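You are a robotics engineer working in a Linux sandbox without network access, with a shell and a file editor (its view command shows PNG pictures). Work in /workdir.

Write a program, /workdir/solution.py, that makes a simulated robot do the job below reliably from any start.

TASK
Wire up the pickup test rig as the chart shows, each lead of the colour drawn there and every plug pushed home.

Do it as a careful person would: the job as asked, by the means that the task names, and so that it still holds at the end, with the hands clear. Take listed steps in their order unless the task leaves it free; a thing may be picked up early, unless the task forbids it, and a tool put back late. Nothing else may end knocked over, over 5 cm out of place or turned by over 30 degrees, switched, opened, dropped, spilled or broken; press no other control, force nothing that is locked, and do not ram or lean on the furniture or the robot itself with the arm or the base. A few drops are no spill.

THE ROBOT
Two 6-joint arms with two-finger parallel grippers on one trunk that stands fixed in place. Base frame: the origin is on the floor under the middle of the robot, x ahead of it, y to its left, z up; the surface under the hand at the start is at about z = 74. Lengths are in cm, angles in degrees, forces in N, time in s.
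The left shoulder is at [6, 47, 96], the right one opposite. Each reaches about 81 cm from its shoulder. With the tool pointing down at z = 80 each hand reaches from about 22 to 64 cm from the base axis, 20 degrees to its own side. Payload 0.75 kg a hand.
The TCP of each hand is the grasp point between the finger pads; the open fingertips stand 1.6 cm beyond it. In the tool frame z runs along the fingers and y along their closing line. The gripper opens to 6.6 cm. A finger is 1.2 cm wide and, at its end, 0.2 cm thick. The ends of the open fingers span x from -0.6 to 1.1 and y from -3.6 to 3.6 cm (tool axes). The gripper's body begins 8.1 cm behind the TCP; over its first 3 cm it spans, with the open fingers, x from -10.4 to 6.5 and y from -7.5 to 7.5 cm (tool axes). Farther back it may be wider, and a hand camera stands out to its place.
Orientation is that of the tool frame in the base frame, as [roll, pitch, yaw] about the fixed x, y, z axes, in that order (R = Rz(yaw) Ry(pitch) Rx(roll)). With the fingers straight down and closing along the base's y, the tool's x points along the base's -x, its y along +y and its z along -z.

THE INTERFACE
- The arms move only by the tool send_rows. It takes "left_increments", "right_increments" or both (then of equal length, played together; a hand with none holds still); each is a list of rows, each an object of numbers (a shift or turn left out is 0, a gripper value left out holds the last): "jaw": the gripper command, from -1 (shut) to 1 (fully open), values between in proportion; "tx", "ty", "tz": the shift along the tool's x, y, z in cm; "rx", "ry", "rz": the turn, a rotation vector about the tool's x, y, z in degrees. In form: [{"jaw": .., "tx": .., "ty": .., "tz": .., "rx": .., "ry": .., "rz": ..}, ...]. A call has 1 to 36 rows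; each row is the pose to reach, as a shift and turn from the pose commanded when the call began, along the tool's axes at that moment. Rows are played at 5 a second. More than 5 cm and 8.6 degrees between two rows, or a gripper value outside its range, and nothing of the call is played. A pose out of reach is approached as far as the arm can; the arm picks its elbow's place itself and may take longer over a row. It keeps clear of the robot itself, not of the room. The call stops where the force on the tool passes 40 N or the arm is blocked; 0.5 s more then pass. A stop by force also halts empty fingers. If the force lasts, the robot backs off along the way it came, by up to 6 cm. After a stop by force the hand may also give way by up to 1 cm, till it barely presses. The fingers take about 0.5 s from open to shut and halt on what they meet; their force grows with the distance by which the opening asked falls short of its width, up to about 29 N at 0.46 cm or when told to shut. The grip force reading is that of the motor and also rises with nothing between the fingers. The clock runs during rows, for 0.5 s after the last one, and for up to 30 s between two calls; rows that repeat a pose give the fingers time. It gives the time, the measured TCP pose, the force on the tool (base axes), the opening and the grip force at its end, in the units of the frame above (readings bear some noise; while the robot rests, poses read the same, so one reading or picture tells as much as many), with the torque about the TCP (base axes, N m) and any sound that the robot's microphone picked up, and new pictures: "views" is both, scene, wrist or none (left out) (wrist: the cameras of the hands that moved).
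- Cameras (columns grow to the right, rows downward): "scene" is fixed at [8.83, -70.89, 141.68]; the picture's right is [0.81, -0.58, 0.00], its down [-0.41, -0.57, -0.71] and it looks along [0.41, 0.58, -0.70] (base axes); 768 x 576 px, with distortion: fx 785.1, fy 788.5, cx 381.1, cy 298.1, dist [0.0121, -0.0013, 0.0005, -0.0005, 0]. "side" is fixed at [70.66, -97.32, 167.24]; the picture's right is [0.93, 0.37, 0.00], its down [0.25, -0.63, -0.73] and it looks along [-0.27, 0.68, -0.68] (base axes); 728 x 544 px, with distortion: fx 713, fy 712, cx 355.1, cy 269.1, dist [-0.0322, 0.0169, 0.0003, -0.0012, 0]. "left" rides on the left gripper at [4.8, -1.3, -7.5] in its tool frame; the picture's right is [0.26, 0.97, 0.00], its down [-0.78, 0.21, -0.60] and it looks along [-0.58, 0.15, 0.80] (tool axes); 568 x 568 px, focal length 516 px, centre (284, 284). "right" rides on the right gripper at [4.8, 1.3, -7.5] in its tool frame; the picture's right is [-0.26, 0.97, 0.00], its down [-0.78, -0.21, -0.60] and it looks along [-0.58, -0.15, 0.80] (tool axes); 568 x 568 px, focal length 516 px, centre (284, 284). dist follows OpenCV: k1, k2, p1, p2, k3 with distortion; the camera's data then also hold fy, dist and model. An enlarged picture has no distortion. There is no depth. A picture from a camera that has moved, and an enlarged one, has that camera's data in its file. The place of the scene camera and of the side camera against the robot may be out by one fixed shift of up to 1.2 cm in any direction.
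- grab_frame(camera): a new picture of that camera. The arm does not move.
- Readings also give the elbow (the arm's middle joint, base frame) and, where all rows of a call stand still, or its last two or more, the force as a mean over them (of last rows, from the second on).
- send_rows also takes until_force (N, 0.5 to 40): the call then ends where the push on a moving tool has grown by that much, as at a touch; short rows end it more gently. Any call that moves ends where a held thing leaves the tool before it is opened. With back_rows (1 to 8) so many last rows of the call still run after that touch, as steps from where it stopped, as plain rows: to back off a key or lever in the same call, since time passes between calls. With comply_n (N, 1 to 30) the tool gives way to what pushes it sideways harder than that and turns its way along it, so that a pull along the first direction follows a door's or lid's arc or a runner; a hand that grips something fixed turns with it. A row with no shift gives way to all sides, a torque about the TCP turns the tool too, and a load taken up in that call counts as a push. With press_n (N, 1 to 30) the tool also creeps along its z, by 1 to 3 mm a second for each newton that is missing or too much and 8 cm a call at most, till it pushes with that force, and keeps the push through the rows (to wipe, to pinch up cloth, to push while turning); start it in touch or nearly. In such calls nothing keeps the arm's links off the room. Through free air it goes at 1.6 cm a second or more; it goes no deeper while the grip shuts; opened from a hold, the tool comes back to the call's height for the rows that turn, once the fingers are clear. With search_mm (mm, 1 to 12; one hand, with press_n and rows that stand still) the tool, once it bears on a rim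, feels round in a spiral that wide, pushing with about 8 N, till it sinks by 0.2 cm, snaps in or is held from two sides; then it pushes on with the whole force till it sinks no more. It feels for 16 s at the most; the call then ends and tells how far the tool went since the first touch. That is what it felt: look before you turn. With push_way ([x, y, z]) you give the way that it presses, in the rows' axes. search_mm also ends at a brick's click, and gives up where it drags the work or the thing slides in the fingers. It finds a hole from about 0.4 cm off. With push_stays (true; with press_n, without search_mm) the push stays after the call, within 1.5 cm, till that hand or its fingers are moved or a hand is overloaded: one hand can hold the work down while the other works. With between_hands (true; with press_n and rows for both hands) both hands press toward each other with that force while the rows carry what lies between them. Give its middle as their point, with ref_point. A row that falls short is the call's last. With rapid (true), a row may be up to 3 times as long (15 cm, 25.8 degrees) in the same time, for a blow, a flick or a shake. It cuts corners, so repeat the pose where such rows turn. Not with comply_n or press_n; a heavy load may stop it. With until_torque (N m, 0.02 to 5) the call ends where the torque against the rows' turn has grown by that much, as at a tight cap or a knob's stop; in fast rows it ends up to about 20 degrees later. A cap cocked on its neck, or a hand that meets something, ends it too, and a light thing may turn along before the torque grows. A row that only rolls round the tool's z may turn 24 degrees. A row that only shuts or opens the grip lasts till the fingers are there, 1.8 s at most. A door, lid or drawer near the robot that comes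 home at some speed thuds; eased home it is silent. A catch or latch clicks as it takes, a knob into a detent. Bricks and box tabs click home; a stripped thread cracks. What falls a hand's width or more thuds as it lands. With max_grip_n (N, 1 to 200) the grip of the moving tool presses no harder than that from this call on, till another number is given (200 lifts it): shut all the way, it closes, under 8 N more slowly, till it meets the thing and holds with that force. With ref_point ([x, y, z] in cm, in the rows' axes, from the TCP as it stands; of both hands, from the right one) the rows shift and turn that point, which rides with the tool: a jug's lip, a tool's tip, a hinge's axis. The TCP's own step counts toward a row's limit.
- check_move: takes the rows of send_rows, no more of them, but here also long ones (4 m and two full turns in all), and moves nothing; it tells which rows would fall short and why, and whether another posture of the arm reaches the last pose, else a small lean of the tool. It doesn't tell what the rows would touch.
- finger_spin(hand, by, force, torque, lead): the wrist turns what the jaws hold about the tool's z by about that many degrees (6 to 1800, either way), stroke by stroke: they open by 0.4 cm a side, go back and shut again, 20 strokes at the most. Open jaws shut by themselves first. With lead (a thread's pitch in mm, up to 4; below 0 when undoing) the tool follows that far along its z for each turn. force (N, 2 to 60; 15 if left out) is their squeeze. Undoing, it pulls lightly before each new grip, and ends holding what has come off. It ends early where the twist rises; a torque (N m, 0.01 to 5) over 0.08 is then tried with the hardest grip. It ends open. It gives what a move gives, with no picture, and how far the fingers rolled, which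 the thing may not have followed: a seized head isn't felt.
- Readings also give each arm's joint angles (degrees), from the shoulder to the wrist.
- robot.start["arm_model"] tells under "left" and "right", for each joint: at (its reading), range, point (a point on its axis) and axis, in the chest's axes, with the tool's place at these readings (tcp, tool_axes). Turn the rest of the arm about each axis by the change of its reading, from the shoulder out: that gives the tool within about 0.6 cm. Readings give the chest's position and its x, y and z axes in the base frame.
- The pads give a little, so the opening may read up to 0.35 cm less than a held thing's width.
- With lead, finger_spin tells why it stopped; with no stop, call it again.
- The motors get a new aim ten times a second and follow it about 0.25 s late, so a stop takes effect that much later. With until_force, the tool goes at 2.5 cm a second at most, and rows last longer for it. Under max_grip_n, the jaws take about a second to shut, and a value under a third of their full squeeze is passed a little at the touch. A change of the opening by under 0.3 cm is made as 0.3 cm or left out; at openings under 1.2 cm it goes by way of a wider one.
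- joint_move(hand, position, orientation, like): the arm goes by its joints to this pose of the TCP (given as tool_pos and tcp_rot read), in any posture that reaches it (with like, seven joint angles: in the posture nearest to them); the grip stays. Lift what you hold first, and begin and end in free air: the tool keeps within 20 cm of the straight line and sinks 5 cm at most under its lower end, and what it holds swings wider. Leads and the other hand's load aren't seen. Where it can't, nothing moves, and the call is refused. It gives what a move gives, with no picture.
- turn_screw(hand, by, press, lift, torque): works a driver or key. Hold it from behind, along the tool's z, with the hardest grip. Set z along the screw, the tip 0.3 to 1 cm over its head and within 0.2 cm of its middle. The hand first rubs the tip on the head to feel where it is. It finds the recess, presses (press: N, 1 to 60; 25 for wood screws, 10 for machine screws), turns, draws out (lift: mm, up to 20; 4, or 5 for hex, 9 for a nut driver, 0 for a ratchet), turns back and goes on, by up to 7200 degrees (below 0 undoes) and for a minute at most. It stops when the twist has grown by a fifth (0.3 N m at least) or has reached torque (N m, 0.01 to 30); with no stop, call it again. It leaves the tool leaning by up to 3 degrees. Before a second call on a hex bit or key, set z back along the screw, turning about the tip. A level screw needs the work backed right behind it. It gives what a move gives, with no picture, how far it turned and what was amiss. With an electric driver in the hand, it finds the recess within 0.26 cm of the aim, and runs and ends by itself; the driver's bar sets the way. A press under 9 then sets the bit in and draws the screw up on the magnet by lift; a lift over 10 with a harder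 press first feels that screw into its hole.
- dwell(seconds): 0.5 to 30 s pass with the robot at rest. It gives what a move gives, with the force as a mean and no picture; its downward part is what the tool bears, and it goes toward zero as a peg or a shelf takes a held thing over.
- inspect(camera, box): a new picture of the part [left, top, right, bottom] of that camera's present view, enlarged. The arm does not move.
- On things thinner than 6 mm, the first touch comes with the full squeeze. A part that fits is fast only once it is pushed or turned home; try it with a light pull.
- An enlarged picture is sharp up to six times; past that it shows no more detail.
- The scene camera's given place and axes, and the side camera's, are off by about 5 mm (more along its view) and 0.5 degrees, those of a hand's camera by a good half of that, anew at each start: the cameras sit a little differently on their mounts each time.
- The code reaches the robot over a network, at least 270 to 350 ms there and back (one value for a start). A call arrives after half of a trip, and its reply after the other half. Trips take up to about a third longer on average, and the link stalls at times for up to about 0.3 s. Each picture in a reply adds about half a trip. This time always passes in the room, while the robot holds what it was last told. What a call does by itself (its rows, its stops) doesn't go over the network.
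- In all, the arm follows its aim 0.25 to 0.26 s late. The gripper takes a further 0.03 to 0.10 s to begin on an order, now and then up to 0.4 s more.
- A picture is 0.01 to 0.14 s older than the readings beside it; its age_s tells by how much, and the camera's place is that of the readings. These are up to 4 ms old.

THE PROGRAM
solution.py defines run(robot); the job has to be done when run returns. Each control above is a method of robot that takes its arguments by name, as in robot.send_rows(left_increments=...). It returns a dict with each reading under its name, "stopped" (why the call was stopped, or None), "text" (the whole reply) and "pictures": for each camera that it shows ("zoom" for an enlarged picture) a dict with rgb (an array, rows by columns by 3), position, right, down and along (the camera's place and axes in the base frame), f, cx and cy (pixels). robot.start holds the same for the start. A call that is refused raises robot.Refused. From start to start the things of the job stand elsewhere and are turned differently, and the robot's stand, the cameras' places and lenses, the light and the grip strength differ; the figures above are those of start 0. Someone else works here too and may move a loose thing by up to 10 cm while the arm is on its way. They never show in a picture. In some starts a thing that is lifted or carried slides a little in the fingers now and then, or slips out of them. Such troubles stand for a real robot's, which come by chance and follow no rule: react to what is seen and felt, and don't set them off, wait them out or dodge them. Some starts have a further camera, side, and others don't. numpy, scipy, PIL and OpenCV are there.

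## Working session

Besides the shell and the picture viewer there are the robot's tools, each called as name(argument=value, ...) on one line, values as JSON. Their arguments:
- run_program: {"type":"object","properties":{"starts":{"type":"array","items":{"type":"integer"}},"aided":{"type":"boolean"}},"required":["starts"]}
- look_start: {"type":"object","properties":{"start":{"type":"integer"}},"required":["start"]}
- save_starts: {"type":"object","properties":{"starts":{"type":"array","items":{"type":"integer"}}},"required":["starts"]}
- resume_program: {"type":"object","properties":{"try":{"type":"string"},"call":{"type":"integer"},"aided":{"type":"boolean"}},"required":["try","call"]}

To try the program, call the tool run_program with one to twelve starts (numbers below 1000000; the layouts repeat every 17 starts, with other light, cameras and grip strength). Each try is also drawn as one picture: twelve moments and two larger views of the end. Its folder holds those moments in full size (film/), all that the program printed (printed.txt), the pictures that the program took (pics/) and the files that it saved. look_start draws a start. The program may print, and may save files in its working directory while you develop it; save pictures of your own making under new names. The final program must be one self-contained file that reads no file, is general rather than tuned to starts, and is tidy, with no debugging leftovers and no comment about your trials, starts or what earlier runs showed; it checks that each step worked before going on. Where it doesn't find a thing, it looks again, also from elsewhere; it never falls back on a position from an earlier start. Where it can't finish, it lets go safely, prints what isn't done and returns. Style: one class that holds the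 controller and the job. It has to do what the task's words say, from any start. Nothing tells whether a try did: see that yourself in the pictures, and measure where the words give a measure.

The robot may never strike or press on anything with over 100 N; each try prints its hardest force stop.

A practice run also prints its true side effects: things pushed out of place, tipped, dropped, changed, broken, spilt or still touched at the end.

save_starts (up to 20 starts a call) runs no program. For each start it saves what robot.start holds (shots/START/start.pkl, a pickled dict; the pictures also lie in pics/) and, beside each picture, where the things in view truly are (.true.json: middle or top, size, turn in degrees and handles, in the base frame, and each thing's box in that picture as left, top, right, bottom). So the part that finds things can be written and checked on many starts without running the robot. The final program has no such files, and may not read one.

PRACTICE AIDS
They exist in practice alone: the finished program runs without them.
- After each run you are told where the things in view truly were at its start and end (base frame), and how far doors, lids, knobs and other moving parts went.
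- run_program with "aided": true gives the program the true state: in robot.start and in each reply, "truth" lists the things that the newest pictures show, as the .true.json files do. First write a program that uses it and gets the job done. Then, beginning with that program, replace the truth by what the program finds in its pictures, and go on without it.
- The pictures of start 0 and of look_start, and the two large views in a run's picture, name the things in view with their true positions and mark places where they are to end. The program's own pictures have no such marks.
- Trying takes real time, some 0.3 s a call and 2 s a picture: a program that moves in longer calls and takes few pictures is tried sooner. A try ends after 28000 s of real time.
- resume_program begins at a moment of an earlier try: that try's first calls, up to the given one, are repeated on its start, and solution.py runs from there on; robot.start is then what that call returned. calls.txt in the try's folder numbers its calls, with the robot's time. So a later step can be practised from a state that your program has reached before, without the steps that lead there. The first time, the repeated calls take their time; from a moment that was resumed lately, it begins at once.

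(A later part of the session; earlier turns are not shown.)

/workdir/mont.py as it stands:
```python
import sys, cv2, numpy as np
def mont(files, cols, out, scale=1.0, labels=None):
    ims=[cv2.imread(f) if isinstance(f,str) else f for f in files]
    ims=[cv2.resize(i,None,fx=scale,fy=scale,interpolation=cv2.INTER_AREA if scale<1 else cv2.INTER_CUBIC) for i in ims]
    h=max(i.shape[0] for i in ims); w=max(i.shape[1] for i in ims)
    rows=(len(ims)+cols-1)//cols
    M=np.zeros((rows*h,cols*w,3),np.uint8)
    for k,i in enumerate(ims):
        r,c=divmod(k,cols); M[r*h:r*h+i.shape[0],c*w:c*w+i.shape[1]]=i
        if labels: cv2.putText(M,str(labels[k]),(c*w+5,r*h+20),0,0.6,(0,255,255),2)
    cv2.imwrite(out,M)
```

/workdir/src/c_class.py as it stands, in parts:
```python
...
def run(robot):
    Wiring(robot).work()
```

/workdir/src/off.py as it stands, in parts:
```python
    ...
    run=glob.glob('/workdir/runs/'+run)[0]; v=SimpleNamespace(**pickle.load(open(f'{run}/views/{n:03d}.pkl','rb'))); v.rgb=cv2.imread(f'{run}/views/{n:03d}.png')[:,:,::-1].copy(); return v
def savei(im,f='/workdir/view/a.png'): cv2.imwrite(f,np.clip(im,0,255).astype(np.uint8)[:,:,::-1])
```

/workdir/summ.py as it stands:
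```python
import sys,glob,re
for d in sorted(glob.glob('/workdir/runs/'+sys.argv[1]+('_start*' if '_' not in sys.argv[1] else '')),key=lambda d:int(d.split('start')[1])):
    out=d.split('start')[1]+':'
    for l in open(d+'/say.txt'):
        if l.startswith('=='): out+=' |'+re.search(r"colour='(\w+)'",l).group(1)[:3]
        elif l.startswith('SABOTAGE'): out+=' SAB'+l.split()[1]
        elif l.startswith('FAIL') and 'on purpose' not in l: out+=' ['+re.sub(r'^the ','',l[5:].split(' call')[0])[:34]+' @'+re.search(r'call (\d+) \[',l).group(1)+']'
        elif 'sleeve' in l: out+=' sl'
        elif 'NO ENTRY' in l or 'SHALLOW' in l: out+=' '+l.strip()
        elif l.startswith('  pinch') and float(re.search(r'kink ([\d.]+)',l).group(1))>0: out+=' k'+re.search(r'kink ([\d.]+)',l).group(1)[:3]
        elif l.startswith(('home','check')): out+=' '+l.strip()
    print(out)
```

run_program(starts=[0,1,2,3,4,5,6,7,8,9,10,11], aided=true)

```text
start 0: the program ran to its end; ended at 1951 s after 740 calls; force stops 0; side effects: none; picture: runs/034_start0/film.png
truly, at the start (base frame, cm): blue lead middle [56.1, 25.7, 74.3]; blue plug middle [57.3, 16.3, 74.6], turned 131.0 degrees; blue plug middle [53.3, 16.6, 74.6], turned 42.0 degrees; yellow lead middle [49.8, 27.4, 74.3]; yellow plug middle [48.3, 18.0, 74.6], turned 95.0 degrees; yellow plug middle [44.5, 19.4, 74.6], turned 102.0 degrees; red lead middle [38.0, 26.2, 74.3]; red plug middle [38.4, 16.9, 74.6], turned 130.0 degrees; red plug middle [34.5, 17.6, 74.6], turned 126.0 degrees; black lead middle [24.3, 25.5, 74.3]; black plug middle [26.7, 16.2, 74.6], turned 141.0 degrees; black plug middle [22.7, 16.1, 74.6], turned 122.0 degrees; green lead middle [58.6, -40.0, 74.3]; green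 plug middle [54.9, -31.2, 74.6], turned 82.0 degrees; green plug middle [51.7, -33.5, 74.6], turned 170.0 degrees; black lead middle [44.2, -41.9, 74.3]
truly, at the end (base frame, cm): blue lead middle [49.1, -0.5, 85.1]; blue plug middle [51.7, 4.5, 79.3], turned 83.0 degrees; blue plug middle [41.1, -2.9, 79.3], turned 92.0 degrees; yellow lead middle [44.1, -5.7, 85.0]; yellow plug middle [51.7, -6.5, 79.3], turned -76.0 degrees; yellow plug middle [41.1, -7.7, 79.3], turned -20.0 degrees; red lead middle [35.2, 8.5, 85.5]; red plug middle [41.1, 6.0, 79.6], turned 99.0 degrees; red plug middle [30.3, 6.8, 79.6], turned -48.0 degrees; black lead middle [33.2, 1.1, 85.4]; black plug middle [30.3, -4.1, 79.3], turned 82.0 degrees; black plug middle [30.3, 2.1, 79.3], turned -32.0 degrees; green lead middle [48.6, -18.6, 83.5]; green plug middle [41.1, -12.5, 79.3], turned 76.0 degrees; green plug middle [51.7, -17.5, 79.3], turned -156.0 degrees; black lead middle [31.6, -15.0, 83.9]
yellow lead: let go on purpose
yellow lead: no plug hangs there
yellow lead: no plug hangs there
yellow lead: no plug hangs there
green lead: let go on purpose
red lead: let go on purpose

start 1: the program ran to its end; ended at 4712 s after 1749 calls; force stops 12, the hardest at 46 N; side effects: none; picture: runs/034_start1/film.png
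truly, at the start (base frame, cm): blue lead middle [57.3, 31.0, 74.3]; blue plug middle [56.3, 21.5, 74.6], turned 118.0 degrees; blue plug middle [52.5, 22.7, 74.6], turned 29.0 degrees; yellow lead middle [43.5, 31.1, 74.3]; yellow plug middle [47.7, 22.5, 74.6], turned 104.0 degrees; yellow plug middle [43.9, 21.6, 74.6], turned 75.0 degrees; red lead middle [40.2, 35.1, 74.4]; red plug middle [40.1, 26.0, 74.6], turned -171.0 degrees; red plug middle [36.0, 26.6, 74.6], turned 161.0 degrees; black lead middle [26.1, 33.8, 74.3]; black plug middle [27.6, 24.3, 74.6], turned 135.0 degrees; black plug middle [23.6, 24.5, 74.6], turned 117.0 degrees; green lead middle [52.3, -34.1, 74.3]; green plug middle [53.3, -24.6, 74.6], turned 54.0 degrees; green plug middle [49.3, -25.0, 74.6], turned 141.0 degrees; black lead middle [39.6, -37.0, 74.3]
truly, at the end (base frame, cm): blue lead middle [46.5, 4.0, 82.9]; blue plug middle [41.1, 2.1, 79.3], turned 144.0 degrees; blue plug middle [51.7, 9.5, 79.4], turned 170.0 degrees; yellow lead middle [45.6, 0.4, 85.4]; yellow plug middle [51.7, -1.5, 79.3], turned 102.0 degrees; yellow plug middle [41.1, -2.7, 79.3], turned -25.0 degrees; red lead middle [32.2, 14.9, 78.1]; red plug middle [40.9, 11.0, 79.6], turned 103.0 degrees; red plug middle [20.6, 12.3, 74.6], turned 162.0 degrees; black lead middle [32.0, 2.8, 84.5]; black plug middle [30.3, 7.1, 79.3], turned -87.0 degrees; black plug middle [30.3, 0.9, 79.3], turned -29.0 degrees; green lead middle [48.0, -13.6, 82.7]; green plug middle [41.1, -7.5, 79.3], turned -39.0 degrees; green plug middle [51.7, -12.5, 79.4], turned -21.0 degrees; black lead middle [32.2, -9.6, 83.6]
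dings are from after the stop); the commanded pose is now the measured one
blue lead: the plug does not go into selector neck
green lead: the plug has turned in the fingers
green lead: stopped in row 9 (right hand): the force on the tool passed its limit at 40 N (the readings are from after the stop); the commanded pose is now the measured one
green lead: stopped in row 9 (right hand): the force on the tool passed its limit at 40 N (the readings are from after the stop); the commanded pose is now the measured one
green lead: stopped in row 6 (right hand): the arm was blocked; the commanded pose is now the measured one
green lead: stopped in row 5 (right hand): the arm was blocked; the commanded pose is now the measured one
green lead: stopped in row 6 (right hand): the arm was blocked; the commanded pose is now the measured one
green lead: the plug has turned in the fingers
green lead: no plug hangs there
green lead: no plug hangs there
green lead: no plug hangs there
green lead: the left hand does not have the cord
green lead: the left hand does not have the cord
black lead: let go on purpose
black lead: the plug has turned in the fingers
blue lead: the plug is no longer there
blue lead: stopped in row 7 (right hand): the force on the tool passed its limit at 40 N (the readings are from after the stop); the commanded pose is now the measured one
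blue lead: stopped in row 5 (right hand): the force on the tool passed its limit at 40 N (the readings are from after the stop); the commanded pose is now the measured one
blue lead: stopped in row 5 (right hand): the force on the tool passed its limit at 40 N (the readings are from after the stop); the commanded pose is now the measured one
blue lead: stopped in row 5 (right hand): the force on the tool passed its limit at 40 N (the readings are from after the stop); the commanded pose is now the measured one
green lead: the left hand does not have the cord
green lead: the plug has turned in the fingers
green lead: stopped in row 6 (left hand): the force on the tool passed its limit at 40 N (the readings are from after the stop); the commanded pose is now the measured one
green lead: the right hand does not have the plug
green lead: the right hand does not have the plug
green lead: the right hand does not have the plug
green lead: the plug does not snap into selector bridge
green lead: the right hand does not have the plug
not done: selector out has no plug pushed home
not done: amp power has no plug pushed home

start 2: the program ran to its end; ended at 5218 s after 1894 calls; force stops 16, the hardest at 40 N; side effects: none; picture: runs/034_start2/film.png
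truly, at the start (base frame, cm): blue lead middle [68.8, 31.9, 74.3]; blue plug middle [71.7, 22.8, 74.6], turned 141.0 degrees; blue plug middle [67.7, 22.4, 74.6], turned 52.0 degrees; yellow lead middle [55.7, 32.6, 74.3]; yellow plug middle [56.8, 22.6, 74.6], turned 35.0 degrees; yellow plug middle [52.3, 24.2, 74.6], turned 132.0 degrees; red lead middle [48.3, 30.3, 74.3]; red plug middle [49.7, 21.4, 74.6], turned 144.0 degrees; red plug middle [45.6, 21.1, 74.6], turned 31.0 degrees; black lead middle [34.4, 31.6, 74.3]; black plug middle [37.0, 22.3, 74.6], turned 142.0 degrees; black plug middle [33.0, 22.1, 74.6], turned 123.0 degrees; green lead middle [61.6, -37.1, 74.3]; green plug middle [62.3, -27.6, 74.6], turned 56.0 degrees; green plug middle [58.4, -28.2, 74.6], turned 144.0 degrees; black lead middle [50.8, -34.9, 74.3]
truly, at the end (base frame, cm): blue lead middle [49.3, -11.1, 79.5]; blue plug middle [50.1, -7.2, 79.0], turned -18.0 degrees; blue plug middle [46.2, -12.5, 77.0], turned 36.0 degrees; yellow lead middle [55.9, -4.2, 86.5]; yellow plug middle [51.1, -2.7, 79.3], turned -18.0 degrees; yellow plug middle [61.7, -1.5, 79.3], turned -115.0 degrees; red lead middle [48.8, 19.6, 75.5]; red plug middle [53.9, 25.6, 74.7], turned -179.0 degrees; red plug middle [45.2, 21.3, 74.7], turned 47.0 degrees; black lead middle [44.3, 7.6, 81.8]; black plug middle [40.3, 0.9, 79.4], turned 103.0 degrees; black plug middle [40.6, 4.4, 79.0], turned -28.0 degrees; green lead middle [57.0, -13.6, 81.6]; green plug middle [48.7, -7.4, 80.2], turned 91.0 degrees; green plug middle [61.7, -12.5, 79.3], turned 179.0 degrees; black lead middle [46.7, -12.2, 83.2]
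 left hand does not have the plug
red lead: the left hand does not have the plug
red lead: the left hand does not have the plug
blue lead: the plug is no longer there
blue lead: the plug is no longer there
blue lead: the plug is no longer there
blue lead: the plug is no longer there
blue lead: the plug is no longer there
blue lead: the plug is no longer there
blue lead: the plug is no longer there
blue lead: the plug is no longer there
blue lead: stopped in row 5 (right hand): the force on the tool passed its limit at 40 N (the readings are from after the stop); the commanded pose is now the measured one
blue lead: stopped in row 6 (right hand): the force on the tool passed its limit at 40 N (the readings are from after the stop); the commanded pose is now the measured one
blue lead: stopped in row 5 (right hand): the force on the tool passed its limit at 40 N (the readings are from after the stop); the commanded pose is now the measured one
blue lead: stopped in row 5 (right hand): the force on the tool passed its limit at 40 N (the readings are from after the stop); the commanded pose is now the measured one
red lead: the plug is no longer there
red lead: the left hand does not have the plug
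red lead: stopped in row 6 (left hand): the force on the tool passed its limit at 40 N (the readings are from after the stop); the commanded pose is now the measured one
red lead: stopped in row 5 (left hand): the force on the tool passed its limit at 40 N (the readings are from after the stop); the commanded pose is now the measured one
red lead: stopped in row 5 (left hand): the force on the tool passed its limit at 40 N (the readings are from after the stop); the commanded pose is now the measured one
red lead: stopped in row 5 (left hand): the force on the tool passed its limit at 40 N (the readings are from after the stop); the commanded pose is now the measured one
red lead: the plug does not snap into battery
red lead: the left hand does not have the plug
red lead: let go on purpose
red lead: the plug does not snap into amp power
red lead: the left hand does not have the plug
red lead: stopped in row 3 (left hand): the force on the tool passed its limit at 40 N (the readings are from after the stop); the commanded pose is now the measured one
not done: neck pickup has no plug pushed home
not done: selector neck has no plug pushed home
not done: battery has no plug pushed home
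not done: amp power has no plug pushed home
not done: amp in has no plug pushed home

start 3: the program ran to its end; ended at 2372 s after 919 calls; force stops 0; side effects: none; picture: runs/034_start3/film.png
truly, at the start (base frame, cm): blue lead middle [58.0, 44.0, 74.3]; blue plug middle [59.9, 34.7, 74.6], turned 135.0 degrees; blue plug middle [55.9, 34.7, 74.6], turned 46.0 degrees; yellow lead middle [50.4, 47.4, 74.3]; yellow plug middle [52.2, 38.1, 74.6], turned 112.0 degrees; yellow plug middle [48.2, 38.1, 74.6], turned 131.0 degrees; red lead middle [44.7, 44.2, 74.3]; red plug middle [44.2, 34.9, 74.6], turned 125.0 degrees; red plug middle [40.3, 36.0, 74.6], turned 121.0 degrees; black lead middle [35.3, 49.2, 74.3]; black plug middle [35.1, 39.7, 74.6], turned 125.0 degrees; black plug middle [31.2, 40.6, 74.6], turned 106.0 degrees; green lead middle [53.3, -20.3, 74.5]; green plug middle [58.6, -12.5, 74.6], turned -35.0 degrees; green plug middle [55.0, -10.9, 74.6], turned -30.0 degrees; black lead middle [52.5, -17.9, 74.4]
truly, at the end (base frame, cm): blue lead middle [54.0, 22.7, 83.3]; blue plug middle [46.1, 17.1, 79.3], turned 111.0 degrees; blue plug middle [56.7, 24.5, 79.3], turned 28.0 degrees; yellow lead middle [52.2, 10.2, 87.3]; yellow plug middle [46.1, 12.3, 79.3], turned 91.0 degrees; yellow plug middle [56.7, 13.5, 79.3], turned 110.0 degrees; red lead middle [39.5, 29.3, 85.1]; red plug middle [46.1, 26.0, 79.6], turned 121.0 degrees; red plug middle [35.4, 26.8, 79.6], turned 7.0 degrees; black lead middle [39.0, 19.8, 86.0]; black plug middle [35.3, 22.1, 79.3], turned 113.0 degrees; black plug middle [35.3, 15.9, 79.3], turned 104.0 degrees; green lead middle [53.8, 1.4, 83.0]; green plug middle [46.1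, 7.5, 79.3], turned 85.0 degrees; green plug middle [56.7, 2.5, 79.3], turned -147.0 degrees; black lead middle [39.2, -0.8, 84.0]
blue lead: let go on purpose
blue lead: the plug does not go into neck pickup
blue lead: the plug has turned in the fingers
black lead: let go on purpose
black lead: the plug does not snap into volume out

start 4: the program ran to its end; ended at 4684 s after 1700 calls; force stops 12, the hardest at 54 N; side effects: none; picture: runs/034_start4/film.png
truly, at the start (base frame, cm): blue lead middle [54.0, 39.6, 74.3]; blue plug middle [55.3, 30.2, 74.6], turned 132.0 degrees; blue plug middle [51.3, 30.5, 74.6], turned 43.0 degrees; yellow lead middle [44.7, 37.1, 74.3]; yellow plug middle [47.8, 28.1, 74.6], turned 121.0 degrees; yellow plug middle [43.8, 27.6, 74.6], turned 130.0 degrees; red lead middle [35.0, 34.1, 74.3]; red plug middle [38.1, 25.3, 74.6], turned 148.0 degrees; red plug middle [34.1, 24.8, 74.6], turned 143.0 degrees; black lead middle [24.2, 33.9, 74.3]; black plug middle [27.6, 24.9, 74.6], turned 147.0 degrees; black plug middle [23.7, 24.3, 74.6], turned 128.0 degrees; green lead middle [52.7, -28.3, 74.3]; green plug middle [52.7, -18.8, 74.6], turned 60.0 degrees; green plug middle [48.8, -19.6, 74.6], turned 147.0 degrees; black lead middle [46.7, -28.6, 74.3]
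truly, at the end (base frame, cm): blue lead middle [49.1, 12.7, 82.2]; blue plug middle [41.1, 7.1, 79.3], turned 101.0 degrees; blue plug middle [51.7, 14.5, 79.3], turned 21.0 degrees; yellow lead middle [47.1, -0.1, 83.6]; yellow plug middle [41.1, 2.3, 79.3], turned -28.0 degrees; yellow plug middle [51.7, 3.5, 79.3], turned 110.0 degrees; red lead middle [33.5, 19.5, 84.6]; red plug middle [41.0, 16.1, 79.6], turned 101.0 degrees; red plug middle [30.3, 16.9, 79.5], turned 8.0 degrees; black lead middle [20.9, -6.4, 76.4]; black plug middle [20.6, -6.1, 74.6], turned 62.0 degrees; black plug middle [27.9, -1.5, 78.8], turned -49.0 degrees; green lead middle [49.4, -5.4, 82.6]; green plug middle [51.7, -7.5, 79.3], turned 73.0 degrees; green plug middle [41.1, -2.5, 79.3], turned 82.0 degrees; black lead middle [31.4, -4.5, 84.4]
yellow lead: let go on purpose
blue lead: let go on purpose
black lead: the plug does not snap into amp in
black lead: the left hand does not have the plug
black lead: the plug has turned in the fingers
black lead: stopped in row 6 (right hand): the force on the tool passed its limit at 40 N (the readings are from after the stop); the commanded pose is now the measured one
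black lead: stopped in row 5 (right hand): the force on the tool passed its limit at 40 N (the readings are from after the stop); the commanded pose is now the measured one
black lead: stopped in row 5 (right hand): the force on the tool passed its limit at 42 N (the readings are from after the stop); the commanded pose is now the measured one
black lead: stopped in row 5 (right hand): the force on the tool passed its limit at 50 N (the readings are from after the stop); the commanded pose is now the measured one
black lead: the plug is no longer there
black lead: the left hand does not have the cord
black lead: the plug is no longer there
black lead: the plug does not snap into tone out
black lead: the left hand does not have the plug
black lead: let go on purpose
black lead: the left hand does not have the cord
black lead: stopped in row 13 (left hand): the arm was blocked; the commanded pose is now the measured one
red lead: let go on purpose
black lead: the left hand does not have the plug
black lead: the left hand does not have the plug
black lead: the left hand does not have the plug
black lead: the plug does not go into tone out
black lead: stopped in row 5 (right hand): the force on the tool passed its limit at 40 N (the readings are from after the stop); the commanded pose is now the measured one
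black lead: stopped in row 5 (right hand): the force on the tool passed its limit at 40 N (the readings are from after the stop); the commanded pose is now the measured one
black lead: stopped in row 5 (right hand): the force on the tool passed its limit at 46 N (the readings are from after the stop); the commanded pose is now the measured one
black lead: the left hand does not have the cord
black lead: the right hand does not have the cord
black lead: the right hand does not have the cord
black lead: the right hand does not have the cord
black lead: row 14 steps farther than a row can; nothing moved
not done: amp in has no plug pushed home
not done: tone out has no plug pushed home

start 5: the program ran to its end; ended at 3181 s after 1115 calls; force stops 4, the hardest at 46 N; side effects: none; picture: runs/034_start5/film.png
truly, at the start (base frame, cm): blue lead middle [66.2, 35.0, 74.3]; blue plug middle [66.1, 25.5, 74.6], turned 123.0 degrees; blue plug middle [62.2, 26.4, 74.6], turned 34.0 degrees; yellow lead middle [56.1, 29.5, 74.3]; yellow plug middle [58.6, 20.3, 74.6], turned 121.0 degrees; yellow plug middle [54.6, 20.0, 74.6], turned 128.0 degrees; red lead middle [50.2, 33.9, 74.3]; red plug middle [49.6, 24.6, 74.6], turned 124.0 degrees; red plug middle [45.7, 25.8, 74.6], turned 120.0 degrees; black lead middle [37.7, 34.6, 74.3]; black plug middle [41.5, 25.8, 74.6], turned 149.0 degrees; black plug middle [37.5, 25.1, 74.6], turned 130.0 degrees; green lead middle [60.8, -36.4, 74.3]; green plug middle [63.2, -27.1, 74.6], turned 45.0 degrees; green plug middle [59.2, -27.0, 74.6], turned 133.0 degrees; black lead middle [48.4, -33.6, 74.3]
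truly, at the end (base frame, cm): blue lead middle [59.8, 4.2, 82.9]; blue plug middle [61.7, 9.5, 79.3], turned 91.0 degrees; blue plug middle [51.1, 2.1, 79.3], turned 104.0 degrees; yellow lead middle [57.8, -6.0, 82.5]; yellow plug middle [51.1, -2.7, 79.3], turned 101.0 degrees; yellow plug middle [61.7, -1.5, 79.3], turned 122.0 degrees; red lead middle [44.7, 14.1, 85.6]; red plug middle [51.1, 11.0, 79.6], turned 108.0 degrees; red plug middle [40.3, 11.8, 79.6], turned -29.0 degrees; black lead middle [51.9, -34.1, 74.6]; black plug middle [54.8, -25.2, 74.7], turned 30.0 degrees; black plug middle [50.0, -34.5, 74.8], turned -77.0 degrees; green lead middle [59.7, -9.6, 83.0]; green plug middle [61.7, -12.5, 79.3], turned 64.0 degrees; green plug middle [51.1, -7.5, 79.3], turned 73.0 degrees; black lead middle [41.6, -10.0, 83.8]
green lead: let go on purpose
black lead: let go on purpose
black lead: the plug does not go into tone out
black lead: stopped in row 5 (right hand): the force on the tool passed its limit at 40 N (the readings are from after the stop); the commanded pose is now the measured one
black lead: stopped in row 6 (right hand): the force on the tool passed its limit at 40 N (the readings are from after the stop); the commanded pose is now the measured one
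black lead: stopped in row 6 (right hand): the force on the tool passed its limit at 40 N (the readings are from after the stop); the commanded pose is now the measured one
black lead: stopped in row 6 (right hand): the force on the tool passed its limit at 46 N (the readings are from after the stop); the commanded pose is now the measured one
black lead: the plug is no longer there
black lead: the plug is no longer there
black lead: the plug is no longer there
black lead: the plug is no longer there
black lead: the plug is no longer there
black lead: the left hand does not have the plug
black lead: let go on purpose
black lead: the plug is no longer there
black lead: the plug is no longer there
black lead: the plug is no longer there
black lead: the plug is no longer there
black lead: the plug is no longer there
black lead: the plug is no longer there
black lead: the plug is no longer there
black lead: the plug is no longer there
black lead: the plug is no longer there
black lead: the plug is no longer there
black lead: the plug is no longer there
black lead: the plug is no longer there
not done: amp in has no plug pushed home
not done: tone out has no plug pushed home

start 6: the program ran to its end; ended at 1411 s after 552 calls; force stops 0; side effects: none; picture: runs/034_start6/film.png
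truly, at the start (base frame, cm): blue lead middle [56.2, 42.2, 74.4]; blue plug middle [61.8, 34.6, 74.6], turned 34.0 degrees; blue plug middle [58.4, 32.8, 74.6], turned -14.0 degrees; yellow lead middle [51.8, 41.4, 74.4]; yellow plug middle [53.5, 32.1, 74.6], turned 30.0 degrees; yellow plug middle [49.5, 32.2, 74.6], turned 164.0 degrees; red lead middle [46.2, 39.9, 74.3]; red plug middle [45.6, 30.5, 74.6], turned 141.0 degrees; red plug middle [41.8, 31.8, 74.6], turned 136.0 degrees; black lead middle [30.7, 41.4, 74.3]; black plug middle [33.1, 32.2, 74.6], turned 141.0 degrees; black plug middle [29.1, 32.0, 74.6], turned 122.0 degrees; green lead middle [63.9, -24.5, 74.3]; green plug middle [61.1, -15.4, 74.6], turned 77.0 degrees; green plug middle [57.6, -17.4, 74.6], turned 165.0 degrees; black lead middle [51.1, -26.7, 74.3]
truly, at the end (base frame, cm): blue lead middle [54.0, 17.4, 81.7]; blue plug middle [46.1, 12.1, 79.3], turned -166.0 degrees; blue plug middle [56.7, 19.5, 79.3], turned -154.0 degrees; yellow lead middle [52.8, 3.6, 83.8]; yellow plug middle [46.1, 7.3, 79.3], turned 74.0 degrees; yellow plug middle [56.7, 8.5, 79.3], turned 105.0 degrees; red lead middle [39.5, 24.6, 85.1]; red plug middle [46.1, 21.0, 79.6], turned 120.0 degrees; red plug middle [35.3, 22.0, 79.6], turned -24.0 degrees; black lead middle [36.2, 17.3, 83.1]; black plug middle [35.3, 10.9, 79.3], turned 101.0 degrees; black plug middle [35.3, 17.1, 79.3], turned -1.0 degrees; green lead middle [54.2, 1.6, 84.8]; green plug middle [56.7, -2.5, 79.3], turned 96.0 degrees; green plug middle [46.1, 2.5, 79.3], turned 82.0 degrees; black lead middle [38.4, 0.7, 85.1]

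start 7: the program ran to its end; ended at 1620 s after 632 calls; force stops 1, the hardest at 40 N; side effects: none; picture: runs/034_start7/film.png
truly, at the start (base frame, cm): blue lead middle [67.1, 43.4, 74.3]; blue plug middle [70.0, 34.3, 74.6], turned 142.0 degrees; blue plug middle [66.1, 33.9, 74.6], turned 53.0 degrees; yellow lead middle [54.4, 39.9, 74.3]; yellow plug middle [58.9, 31.5, 74.6], turned 150.0 degrees; yellow plug middle [55.0, 30.3, 74.6], turned 156.0 degrees; red lead middle [51.8, 42.2, 74.5]; red plug middle [50.7, 32.9, 74.6], turned -174.0 degrees; red plug middle [47.0, 34.4, 74.6], turned 159.0 degrees; black lead middle [35.5, 44.9, 74.3]; black plug middle [41.4, 37.4, 74.6], turned 164.0 degrees; black plug middle [37.8, 35.6, 74.6], turned 145.0 degrees; green lead middle [68.1, -22.8, 74.3]; green plug middle [67.9, -13.3, 74.6], turned 61.0 degrees; green plug middle [64.1, -14.2, 74.6], turned 148.0 degrees; black lead middle [61.4, -23.9, 74.3]
truly, at the end (base frame, cm): blue lead middle [59.6, 15.5, 82.1]; blue plug middle [61.7, 19.5, 79.3], turned 110.0 degrees; blue plug middle [51.1, 12.1, 79.3], turned 107.0 degrees; yellow lead middle [57.4, 3.7, 82.8]; yellow plug middle [51.1, 7.3, 79.3], turned 83.0 degrees; yellow plug middle [61.7, 8.5, 79.3], turned 113.0 degrees; red lead middle [44.6, 24.3, 85.5]; red plug middle [51.1, 21.0, 79.6], turned 113.0 degrees; red plug middle [40.4, 21.8, 79.6], turned 9.0 degrees; black lead middle [42.3, 17.2, 84.6]; black plug middle [40.3, 10.9, 79.3], turned 97.0 degrees; black plug middle [40.3, 17.1, 79.3], turned -18.0 degrees; green lead middle [59.5, -0.8, 82.7]; green plug middle [61.7, -2.5, 79.3], turned 60.0 degrees; green plug middle [51.1, 2.5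, 79.3], turned 71.0 degrees; black lead middle [45.9, -1.7, 87.4]
green lead: stopped in row 1 (right hand): the force on the tool passed its limit at 40 N (the readings are from after the stop); the commanded pose is now the measured one
green lead: let go on purpose

start 8: the program ran to its end; ended at 5013 s after 1800 calls; force stops 14, the hardest at 48 N; side effects: none; picture: runs/034_start8/film.png
truly, at the start (base frame, cm): blue lead middle [56.1, 32.7, 74.3]; blue plug middle [56.0, 23.2, 74.6], turned 123.0 degrees; blue plug middle [52.1, 24.0, 74.6], turned 34.0 degrees; yellow lead middle [45.4, 34.1, 74.3]; yellow plug middle [47.1, 24.7, 74.6], turned 112.0 degrees; yellow plug middle [43.1, 24.8, 74.6], turned 121.0 degrees; red lead middle [36.0, 30.4, 74.3]; red plug middle [38.8, 21.6, 74.6], turned 145.0 degrees; red plug middle [34.8, 21.2, 74.6], turned 141.0 degrees; black lead middle [25.4, 33.2, 74.3]; black plug middle [28.8, 24.3, 74.6], turned 147.0 degrees; black plug middle [24.9, 23.7, 74.6], turned 128.0 degrees; green lead middle [58.6, -32.2, 74.3]; green plug middle [55.0, -23.4, 74.6], turned 82.0 degrees; green plug middle [51.7, -25.6, 74.6], turned 170.0 degrees; black lead middle [45.3, -33.5, 74.3]
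truly, at the end (base frame, cm): blue lead middle [49.7, 3.9, 83.8]; blue plug middle [51.7, 9.5, 79.3], turned 75.0 degrees; blue plug middle [41.1, 2.1, 79.3], turned 93.0 degrees; yellow lead middle [47.4, -6.5, 83.1]; yellow plug middle [41.1, -2.7, 79.3], turned 68.0 degrees; yellow plug middle [51.7, -1.5, 79.3], turned 101.0 degrees; red lead middle [34.6, 14.4, 84.2]; red plug middle [41.1, 11.0, 79.5], turned 101.0 degrees; red plug middle [30.3, 11.8, 79.6], turned -23.0 degrees; black lead middle [34.8, 4.4, 80.9]; black plug middle [30.3, 0.9, 79.3], turned 86.0 degrees; black plug middle [30.3, 7.1, 79.3], turned -42.0 degrees; green lead middle [49.1, -7.9, 84.5]; green plug middle [51.7, -12.5, 79.3], turned 97.0 degrees; green plug middle [41.1, -7.5, 79.3], turned 78.0 degrees; black lead middle [35.1, -15.0, 82.8]
it at 43 N (the readings are from after the stop); the commanded pose is now the measured one
black lead: the plug has turned in the fingers
black lead: the plug does not go into tone in
black lead: stopped in row 6 (left hand): the force on the tool passed its limit at 40 N (the readings are from after the stop); the commanded pose is now the measured one
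black lead: stopped in row 6 (left hand): the force on the tool passed its limit at 40 N (the readings are from after the stop); the commanded pose is now the measured one
black lead: stopped in row 2 (right hand): the force on the tool passed its limit at 40 N (the readings are from after the stop); the commanded pose is now the measured one
black lead: let go on purpose
black lead: the plug has turned in the fingers
black lead: the right hand does not have the plug
black lead: the right hand does not have the plug
black lead: the left hand does not reach that far
black lead: the left hand does not reach that far
black lead: the left hand does not reach that far
black lead: no plug hangs there
black lead: no plug hangs there
black lead: no plug hangs there
black lead: the plug does not go into selector out
black lead: the plug is no longer there
black lead: let go on purpose
black lead: the right hand does not have the plug
black lead: the right hand does not have the plug
black lead: the right hand does not have the plug
black lead: the left hand does not have the cord
black lead: the plug has turned in the fingers
black lead: the left hand does not have the cord
black lead: the right hand does not have the plug
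black lead: stopped in row 4 (right hand): the held thing left the tool; the commanded pose is now the measured one
black lead: the plug has turned in the fingers
black lead: stopped in row 6 (right hand): the held thing left the tool; the commanded pose is now the measured one
black lead: the plug is no longer there
black lead: the plug is no longer there
black lead: stopped in row 5 (right hand): the held thing left the tool; the commanded pose is now the measured one
black lead: the left hand does not have the cord
black lead: the plug is no longer there
black lead: the plug is no longer there
black lead: the right hand does not have the plug
black lead: the right hand does not have the plug
black lead: stopped in row 2 (right hand): the held thing left the tool; the commanded pose is now the measured one
not done: tone in has no plug pushed home
not done: volume out has no plug pushed home

start 9: the program ran to its end; ended at 1681 s after 677 calls; force stops 0; side effects: none; picture: runs/034_start9/film.png
truly, at the start (base frame, cm): blue lead middle [64.9, 30.2, 74.3]; blue plug middle [67.3, 21.0, 74.6], turned 138.0 degrees; blue plug middle [63.3, 20.8, 74.6], turned 50.0 degrees; yellow lead middle [58.0, 34.4, 74.3]; yellow plug middle [58.4, 24.9, 74.6], turned 105.0 degrees; yellow plug middle [54.4, 25.6, 74.6], turned 114.0 degrees; red lead middle [45.1, 33.1, 74.3]; red plug middle [48.3, 24.4, 74.6], turned 148.0 degrees; red plug middle [44.3, 23.8, 74.6], turned 144.0 degrees; black lead middle [34.6, 29.5, 74.3]; black plug middle [36.8, 20.2, 74.6], turned 139.0 degrees; black plug middle [32.8, 20.2, 74.6], turned 121.0 degrees; green lead middle [60.7, -39.7, 74.3]; green plug middle [59.9, -30.6, 74.6], turned 40.0 degrees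; green plug middle [56.0, -31.3, 74.6], turned 127.0 degrees; black lead middle [50.2, -33.8, 74.3]
truly, at the end (base frame, cm): blue lead middle [59.8, 5.2, 82.5]; blue plug middle [61.7, 9.5, 79.4], turned 114.0 degrees; blue plug middle [51.1, 2.1, 79.3], turned 102.0 degrees; yellow lead middle [57.3, -5.0, 87.0]; yellow plug middle [51.1, -2.7, 79.3], turned 83.0 degrees; yellow plug middle [61.7, -1.5, 79.3], turned 113.0 degrees; red lead middle [47.4, 11.2, 82.7]; red plug middle [40.3, 11.9, 79.5], turned -36.0 degrees; red plug middle [51.1, 11.0, 79.5], turned -72.0 degrees; black lead middle [42.7, 6.7, 84.9]; black plug middle [40.3, 0.9, 79.3], turned 88.0 degrees; black plug middle [40.3, 7.1, 79.3], turned -27.0 degrees; green lead middle [58.4, -13.6, 83.2]; green plug middle [51.1, -7.5, 79.3], turned 73.0 degrees; green plug middle [61.7, -12.5, 79.3], turned -142.0 degrees; black lead middle [41.8, -9.8, 83.7]
black lead: let go on purpose
black lead: let go on purpose
red lead: let go on purpose
red lead: the plug has turned in the fingers

start 10: the program ran to its end; ended at 2422 s after 888 calls; force stops 0; side effects: none; picture: runs/034_start10/film.png
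truly, at the start (base frame, cm): blue lead middle [64.9, 39.2, 74.3]; blue plug middle [63.0, 29.9, 74.6], turned -10.0 degrees; blue plug middle [61.8, 30.8, 74.6], turned 158.0 degrees; yellow lead middle [54.3, 35.3, 74.3]; yellow plug middle [52.4, 26.1, 74.6], turned 30.0 degrees; yellow plug middle [48.8, 27.4, 74.6], turned 20.0 degrees; red lead middle [44.0, 37.1, 74.3]; red plug middle [44.4, 27.8, 74.6], turned 130.0 degrees; red plug middle [40.4, 28.5, 74.6], turned 126.0 degrees; black lead middle [33.8, 38.3, 74.3]; black plug middle [33.8, 28.7, 74.6], turned 126.0 degrees; black plug middle [29.9, 29.6, 74.6], turned 107.0 degrees; green lead middle [57.4, -32.0, 74.3]; green plug middle [60.1, -22.8, 74.6], turned 44.0 degrees; green plug middle [56.1, -22.5, 74.6], turned 131.0 degrees; black lead middle [47.7, -30.7, 74.3]
truly, at the end (base frame, cm): blue lead middle [51.8, 10.0, 87.7]; blue plug middle [56.7, 14.5, 79.3], turned 105.0 degrees; blue plug middle [46.1, 7.1, 79.3], turned 98.0 degrees; yellow lead middle [50.9, 5.3, 86.2]; yellow plug middle [56.7, 3.5, 79.3], turned 107.0 degrees; yellow plug middle [46.1, 2.3, 79.3], turned -45.0 degrees; red lead middle [39.1, 19.1, 85.0]; red plug middle [46.1, 16.0, 79.6], turned 110.0 degrees; red plug middle [35.4, 16.8, 79.6], turned -11.0 degrees; black lead middle [36.5, 12.2, 82.9]; black plug middle [35.3, 5.9, 79.3], turned 154.0 degrees; black plug middle [35.3, 12.1, 79.3], turned -18.0 degrees; green lead middle [54.8, -3.9, 82.8]; green plug middle [56.7, -7.5, 79.3], turned 89.0 degrees; green plug middle [46.1, -2.5, 79.3], turned 81.0 degrees; black lead middle [40.0, -8.3, 84.8]
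green lead: let go on purpose
black lead: let go on purpose
black lead: the left hand does not have the cord
black lead: the right hand does not have the plug
black lead: the right hand does not have the plug
black lead: the right hand does not have the plug
black lead: the plug does not snap into volume out
black lead: the plug is no longer there
black lead: the plug is no longer there

start 11: the program ran to its end; ended at 1742 s after 681 calls; force stops 0; side effects: none; picture: runs/034_start11/film.png
truly, at the start (base frame, cm): blue lead middle [72.1, 29.7, 74.3]; blue plug middle [68.4, 20.9, 74.6], turned 101.0 degrees; blue plug middle [65.1, 23.1, 74.6], turned 12.0 degrees; yellow lead middle [56.2, 34.9, 74.3]; yellow plug middle [59.7, 26.0, 74.6], turned 124.0 degrees; yellow plug middle [55.7, 25.3, 74.6], turned 133.0 degrees; red lead middle [46.7, 33.2, 74.3]; red plug middle [51.3, 25.2, 74.6], turned 158.0 degrees; red plug middle [47.5, 24.0, 74.6], turned 154.0 degrees; black lead middle [39.2, 31.2, 74.3]; black plug middle [38.7, 21.6, 74.6], turned 124.0 degrees; black plug middle [34.9, 22.6, 74.6], turned 107.0 degrees; green lead middle [65.4, -37.1, 74.3]; green plug middle [62.8, -28.0, 74.6], turned 76.0 degrees; green plug middle [59.2, -29.9, 74.6], turned 163.0 degrees; black lead middle [53.2, -33.7, 74.3]
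truly, at the end (base frame, cm): blue lead middle [59.8, 5.2, 82.5]; blue plug middle [61.7, 9.5, 79.3], turned 108.0 degrees; blue plug middle [51.1, 2.1, 79.3], turned 104.0 degrees; yellow lead middle [57.8, -6.2, 82.9]; yellow plug middle [51.1, -2.7, 79.3], turned 96.0 degrees; yellow plug middle [61.7, -1.5, 79.3], turned 119.0 degrees; red lead middle [46.2, 9.8, 87.9]; red plug middle [40.3, 11.9, 79.5], turned 102.0 degrees; red plug middle [51.1, 11.0, 79.6], turned 110.0 degrees; black lead middle [43.5, 5.3, 85.6]; black plug middle [40.3, 0.9, 79.3], turned 94.0 degrees; black plug middle [40.3, 7.1, 79.3], turned -74.0 degrees; green lead middle [59.7, -9.7, 83.5]; green plug middle [61.7, -12.5, 79.3], turned 74.0 degrees; green plug middle [51.1, -7.5, 79.3], turned 78.0 degrees; black lead middle [42.1, -10.1, 84.2]
black lead: let go on purpose
black lead: the right hand does not have the plug
black lead: the right hand does not have the plug
```

```bash
cd /workdir && python3 summ.py 034 | sed 's/stopped in row/ST/g; s/hand does not have the/no/g; s/plug is no longer there/gone/g; s/plug has turned in the fingers/turned/g; s/plug does not //g; s/ hand): the[a-z ]*//g' | cut -c1-1100
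```

```text
0: |yel SABA [no plug hangs there @83] [no plug hangs there @95] [no plug hangs there @107] k0.0 |blu |gre SABC sl sl |bla |bla |bla |red SABE k0.4 check 0 [] home 14 1950.6
1: |yel SABF |blu SABA [gone @159] [no plug hangs there @195] [no plug hangs there @207] [no plug hangs there @219] NO ENTRY [turned @299] k0.9 [ST 8 (right@333] k0.8 [ST 7 (right@352] [ST 3 (left@388] k1.0 [ST 11 (left@439] [ST 8 (left@451] NO ENTRY NO ENTRY NO ENTRY [go into selector nec @485] |gre [turned @523] k0.8 [ST 9 (right@561] [ST 9 (right@568] [ST 6 (right@580] [ST 5 (right@590] [ST 6 (right@602] [turned @609] [no plug hangs there @629] [no plug hangs there @645] [no plug hangs there @661] [left no cord @712] [left no cord @756] |bla SABA NO ENTRY [turned @805] |bla |bla |red check 0 [] |blu [gone @1155] [ST 7 (right@1192] [ST 5 (right@1195] [ST 5 (right@1198] [ST 5 (right@1201] |gre k1.0 [left no cord @1397] k0.9 [turned @1421] [ST 6 (left@1424] [right no plug @1449] [right no plug @1466] [right no plug @1483] sl sl sl sl sl sl [snap into selector b @1621] [right no plug @1630] k0.5 check 9 ['selector out', 'amp power'] home 12 4711.4
2: |yel |blu SABB k0.9 [ST 4 (left@178] [ST 12 (left@190] NO ENTRY NO ENTRY NO ENTRY [go into selector nec @224] [ST 17 (right hand): th @227] [ST 6 (right@230] [ST 6 (right@233] [ST 6 (right@236] [right no cord @285] [right no cord @331] [right no cord @375] [right no cord @423] |gre SABF |bla |bla |bla |red sl sl sl sl sl sl [snap into amp power @861] [left no plug @875] [no plug hangs there @899] [no plug hangs there @911] [no plug hangs there @923] k1.0 sl [left no plug @1007] [right hand does not reach that far @1013] [right hand does not reach that far @1015] [right hand does not reach that far @1017] [left no plug @1029] [left no plug @1065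] [left no plug @1101] check 0 [] |blu [gone @1145] [gone @1173] [gone @1201] [gone @1235] [gone @1263] [gone @1297] [gone @1331] [gone @1365] [ST 5 (right@1408] [ST 6 (right@1411] [ST 5 (right@1414] [ST 5 (right@1417] |red [gone @1447] [left no plug @1483] [ST 6 (left@1520] [ST 5 (left@1522] [ST 5 (left@1524] [ST 5 (left@1526] k0.2 sl sl sl sl sl sl [snap into battery @1632] [left no plug @1643] sl SABD k0.5 sl sl sl sl sl sl [snap into amp
3: |yel |blu SABE k0.4 SHALLOW NO ENTRY NO ENTRY [go into neck pickup @282] k0.8 [turned @358] k1.0 |gre |bla SABF |bla sl sl [snap into volume out @713] |bla |red check 0 [] home 14 2372.3
4: |yel SABE k0.3 |blu SABE k0.3 |gre SABC |bla sl sl sl sl sl [snap into amp in @478] [left no plug @492] k0.3 [turned @532] [ST 6 (right@535] [ST 5 (right@538] [ST 5 (right@541] [ST 5 (right@544] [gone @580] [left no cord @618] [gone @646] sl sl sl sl sl sl [snap into tone out @761] [left no plug @772] |bla SABC |bla k0.3 k0.3 [left no cord @921] k0.3 sl [ST 13 (left@984] k1.0 |red sl SABE k0.4 check 0 [] |bla [left no plug @1280] [left no plug @1316] [left no plug @1353] k1.0 NO ENTRY NO ENTRY NO ENTRY [go into tone out @1431] [ST 5 (right@1434] [ST 5 (right@1437] [ST 5 (right@1440] [left no cord @1486] k1.0 [right no cord @1561] k1.0 [right no cord @1584] k1.0 [right no cord @1607] k1.0 SHALLOW [row 14 steps farther than a row ca @1672] check 5 ['tone out'] home 12 4683.9
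5: |yel |blu |gre SABE k0.1 |bla SABB k1.0 NO ENTRY NO ENTRY NO ENTRY [go into tone out @403] [ST 5 (right@406] [ST 6 (right@409] [ST 6 (right@412] [ST 6 (right@415] [gone @437] [gone @465] [gone @477] [gone @489] [gone @501] [left no plug @537] |bla |bla SABE k0.3 |red check 0 [] |bla [gone @853] [gone @865] [gone @877] [gone @889] [gone @917] [gone @945] [gone @973] [gone @1001] [gone @1010] [gone @1038] [gone @1066] [gone @1094] check 0 [] home 12 3180.4
6: |yel |blu |gre |bla |bla |bla |red check 0 [] home 14 1410.5
7: |yel |blu SABD |gre [ST 1 (right@183] SABA |bla |bla |bla |red sl sl check 0 [] home 14 1619.9
8: |yel |blu |gre |bla |bla SABE k0.3 [ST 4 (right@399] [ST 5 (right@411] NO ENTRY NO ENTRY NO ENTRY [go into tone in @445] [ST 6 (left@448] [ST 5 (left@451] [ST 5 (left@454] [ST 5 (left@457] [turned @495] k0.7 NO ENTRY NO ENTRY NO ENTRY [go into tone in @566] [ST 6 (left@569] [ST 6 (left@572] |bla [ST 2 (right@592] SABF k1.0 [turned @681] k1.0 [right no plug @746] [right no plug @761] [left hand does not reach that far @771] [left hand does not reach that far @777] [left hand does not reach that far @779] [no plug hangs there @805] [no plug hangs there @817] [no plug hangs there @829] k1.0 NO ENTRY NO ENTRY NO ENTRY [go into selector out @927] |red check 0 [] |bla [gone @1059] k1.0 SABD [right no plug @1155] [right no plug @1170] [right no plug @1184] k0.5 [left no cord @1216] k0.8 [turned @1237] [left no cord @1249] [right no plug @1279] k0.8 [ST 4 (right@1323] k1.0 [turned @1367] [ST 6 (right@1370] |bla [gone @1408] [gone @1440] [ST 5 (right@1480] [left no cord @1524] [gone @1546] [gone @1579] [right no plug @1635] [right no plug @1652] k1.0 [ST 2 (right@1690] k0.5 check 0 [] home
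9: |yel sl sl |blu |gre |bla |bla SABF |bla SABF |red SABA [turned @568] k0.2 check 0 [] home 14 1680.6
10: |yel |blu |gre SABF |bla SABF |bla SABD [left no cord @404] [right no plug @427] [right no plug @436] [right no plug @466] sl sl [snap into volume out @569] |bla [gone @639] [gone @671] k0.2 |red check 0 [] home 14 2422.0
11: |yel sl sl |blu |gre |bla |bla |bla SABD [right no plug @483] k0.4 [right no plug @548] |red check 0 [] home 14 1741.5
```

```bash
cd /workdir && awk '/SABOTAGE B/{f=1} f' runs/034_start5/say.txt | head -75 | cut -c1-200
```

```text
SABOTAGE B left 8 13 call 337
FAIL let go on purpose call 341 [0.0, 0.18]
  shot 5
 step black [] [] None cord call 347 t 872.8
  hanging [111, 112] [([-0.12, -0.27, -0.15], [0., -0.05, -1. ], 0.76)]
 step black [] [] plug None call 360 t 901.0
  hanging [113, 114] [([-1.41, 2.45, 5.31], [0.76, -0.07, -0.64], 0.73)]
  hanging [115, 116] [([0.07, 0.05, 0.02], [0.76, -0.07, -0.65], 0.74), ([0.96, 0.81, -0.06], [-0.07, -0.81, -0.58], 0.53), ([-0.98, -0.76, 0.19], [0.79, 0.03, -0.61], 0.46)]
  pinch [43.01 6.3 111.11] kink 1.0 azimuth 70
 step black [] [] plug cord call 371 t 936.6
  approach tone out -83.45 49.41
  in hand 121 [0.1 -0.02 1.03] was [0.16 0. 1.09] tilt 48.62 50.0 0.73
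  dry 122 [1.38 -2.3 1.56] hole [0. 0. 0.] 0.00 q [44.1 34.86 96.99 79.4 30.9 -108.41] bias [-3. 3. 2.07 -1. -0.94 -1. ]
  ref 123 stroke err [1.4 -2.3 1.28] hole [-1.7 0.05 1.28]
  NO ENTRY
  in hand 126 [0.07 -0.02 1.01] was [0.1 -0.02 1.03] tilt 48.53 48.62 0.73
  dry 127 [1.43 -2.28 1.46] hole [0. 0. 0.] 0.01 q [43.92 35.2 96.82 79.73 31.48 -108.98] bias [-3. 3. 1.91 -1. -0.78 -1. ]
  ref 128 stroke err [1.5 -2.13 1.37] hole [-1.21 -0.08 1.37]
  NO ENTRY
  in hand 131 [0.07 -0.03 1.01] was [0.07 -0.02 1.01] tilt 49.12 48.53 0.71
  dry 132 [1.48 -2.07 1.37] hole [0. 0. 0.] 0.02 q [43.62 35.51 96.81 81.15 31.7 -110.27] bias [-3. 2.86 2.2 -1. -0.41 -1. ]
  ref 133 stroke err [1.42 -2.17 1.21] hole [-1.74 -0.02 1.21]
  NO ENTRY
FAIL the plug does not go into tone out call 403 [1.1, 0.2]
  shot 6
 step black [] [] plug cord call 405 t 1002.9
   TEXT ['stopped in row 5 (right hand): the force on the tool passed its limit at 40 N (the readings are from after the']
FAIL stopped in row 5 (right hand): the force on the tool passed its limit at 40 N (the readings are from after the stop); the commanded pose is now the measured one call 406 [1.1, 0.2]
  shot 7
 step black [] [] plug cord call 408 t 1005.7
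   TEXT ['stopped in row 6 (right hand): the force on the tool passed its limit at 40 N (the readings are from after the']
FAIL stopped in row 6 (right hand): the force on the tool passed its limit at 40 N (the readings are from after the stop); the commanded pose is now the measured one call 409 [1.1, 0.2]
  shot 8
 step black [] [] plug cord call 411 t 1008.7
   TEXT ['stopped in row 6 (right hand): the force on the tool passed its limit at 40 N (the readings are from after the']
FAIL stopped in row 6 (right hand): the force on the tool passed its limit at 40 N (the readings are from after the stop); the commanded pose is now the measured one call 412 [1.1, 0.2]
  shot 9
 step black [] [] plug cord call 414 t 1011.7
   TEXT ['stopped in row 6 (right hand): the force on the tool passed its limit at 46 N (the readings are from after the']
FAIL stopped in row 6 (right hand): the force on the tool passed its limit at 46 N (the readings are from after the stop); the commanded pose is now the measured one call 415 [1.1, 0.2]
  shot 10
 step black [] [] None None call 430 t 1047.6
  table views [139, 140, 141]
  found []
  table views [142, 143, 144]
  found [([23.64, 25.43, 74.6 ], [-0.51, 0.86, 0. ], 0.52)]
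  option -7.8 [23.64 25.43 74.6 ] plug left
  pick view 145 []
FAIL the plug is no longer there call 437 [3.39, 2.99]
  shot 11
 step black [] [] None None call 442 t 1084.1
  table views [146, 147, 148]
  found []
  table views [149, 150, 151]
  found []
  rig views [152, 153, 154, 155, 156, 157, 158, 159]
  found [([48.49, 11.96, 77.64], [-0.24, 0.97, 0.02], 0.58), ([48.13, 11., 78.29], [-0.19, -0.98, -0.06], 0.58), ([53.98, 11.5, 77.66], [-0.21, -0.91, 0.36], 0.54), ([48.95, 11.78, 76.8 ], [-0.29, -0.
  option -2.2 [48.13 11. 78.29] plug left
  pick view 160 []
FAIL the plug is no longer there call 465 [3.39, 2.99]
  shot 12
 step black [] [] None None call 470 t 1195.8
  table views [161, 162, 163]
  found []
  table views [164, 165, 166]
  found [([23.55, 25.25, 74.6 ], [-0.54, 0.84, 0. ], 0.51)]
  option -3.6 [23.55 25.25 74.6 ] plug left
  pick view 167 []
FAIL the plug is no longer there call 477 [3.39, 2.99]
  shot 13
 step black [] [] None None call 482 t 1233.2
  table views [168, 169, 170]
  found []
  table views [171, 172, 173]
  found [([23.21, 25.64, 74.6 ], [-0.61, 0.79, 0. ], 0.52)]
```

```bash
cd /workdir && python3 - <<'E'
from mont import mont
d='runs/034_start5/'
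fs=[d+f'shots/{n:03d}.png' for n in (5,6,7,10,11)]+[d+f'views/{n:03d}.png' for n in (115,117,118,122,143,145,160)]
import cv2
ims=[cv2.putText(cv2.resize(cv2.imread(f),(400,400)),f[-13:-4],(4,16),0,.6,(0,255,255),2) for f in fs]
import numpy as np
cv2.imwrite('view/a.png',np.vstack([np.hstack(ims[i:i+4]) for i in (0,4,8)]))
E
cat > m.py <<'E'
import sys,cv2,glob,numpy as np
# usage: m.py cols size RUN s5 v115 ... [RUN2 ...]
cols,size=int(sys.argv[1]),int(sys.argv[2]); ims=[]
for a in sys.argv[3:]:
    if '_' in a: run=a.replace('_','_start'); continue
    r=a[1:].split('-')
    for n in range(int(r[0]),int(r[-1])+1):
        f=f"/workdir/runs/{run}/{'shots' if a[0]=='s' else 'views'}/{n:03d}.png"; im=cv2.imread(f)
        if im is None: continue
        ims.append(cv2.putText(cv2.resize(im,(size,size),interpolation=cv2.INTER_AREA),f"{run.split('start')[1]}:{a[0]}{n}",(4,18),0,.6,(0,255,255),2))
while len(ims)%cols: ims.append(ims[0]*0)
cv2.imwrite('/workdir/view/a.png',np.vstack([np.hstack(ims[i:i+cols]) for i in range(0,len(ims),cols)]))
E
```

```text
(no output)
```

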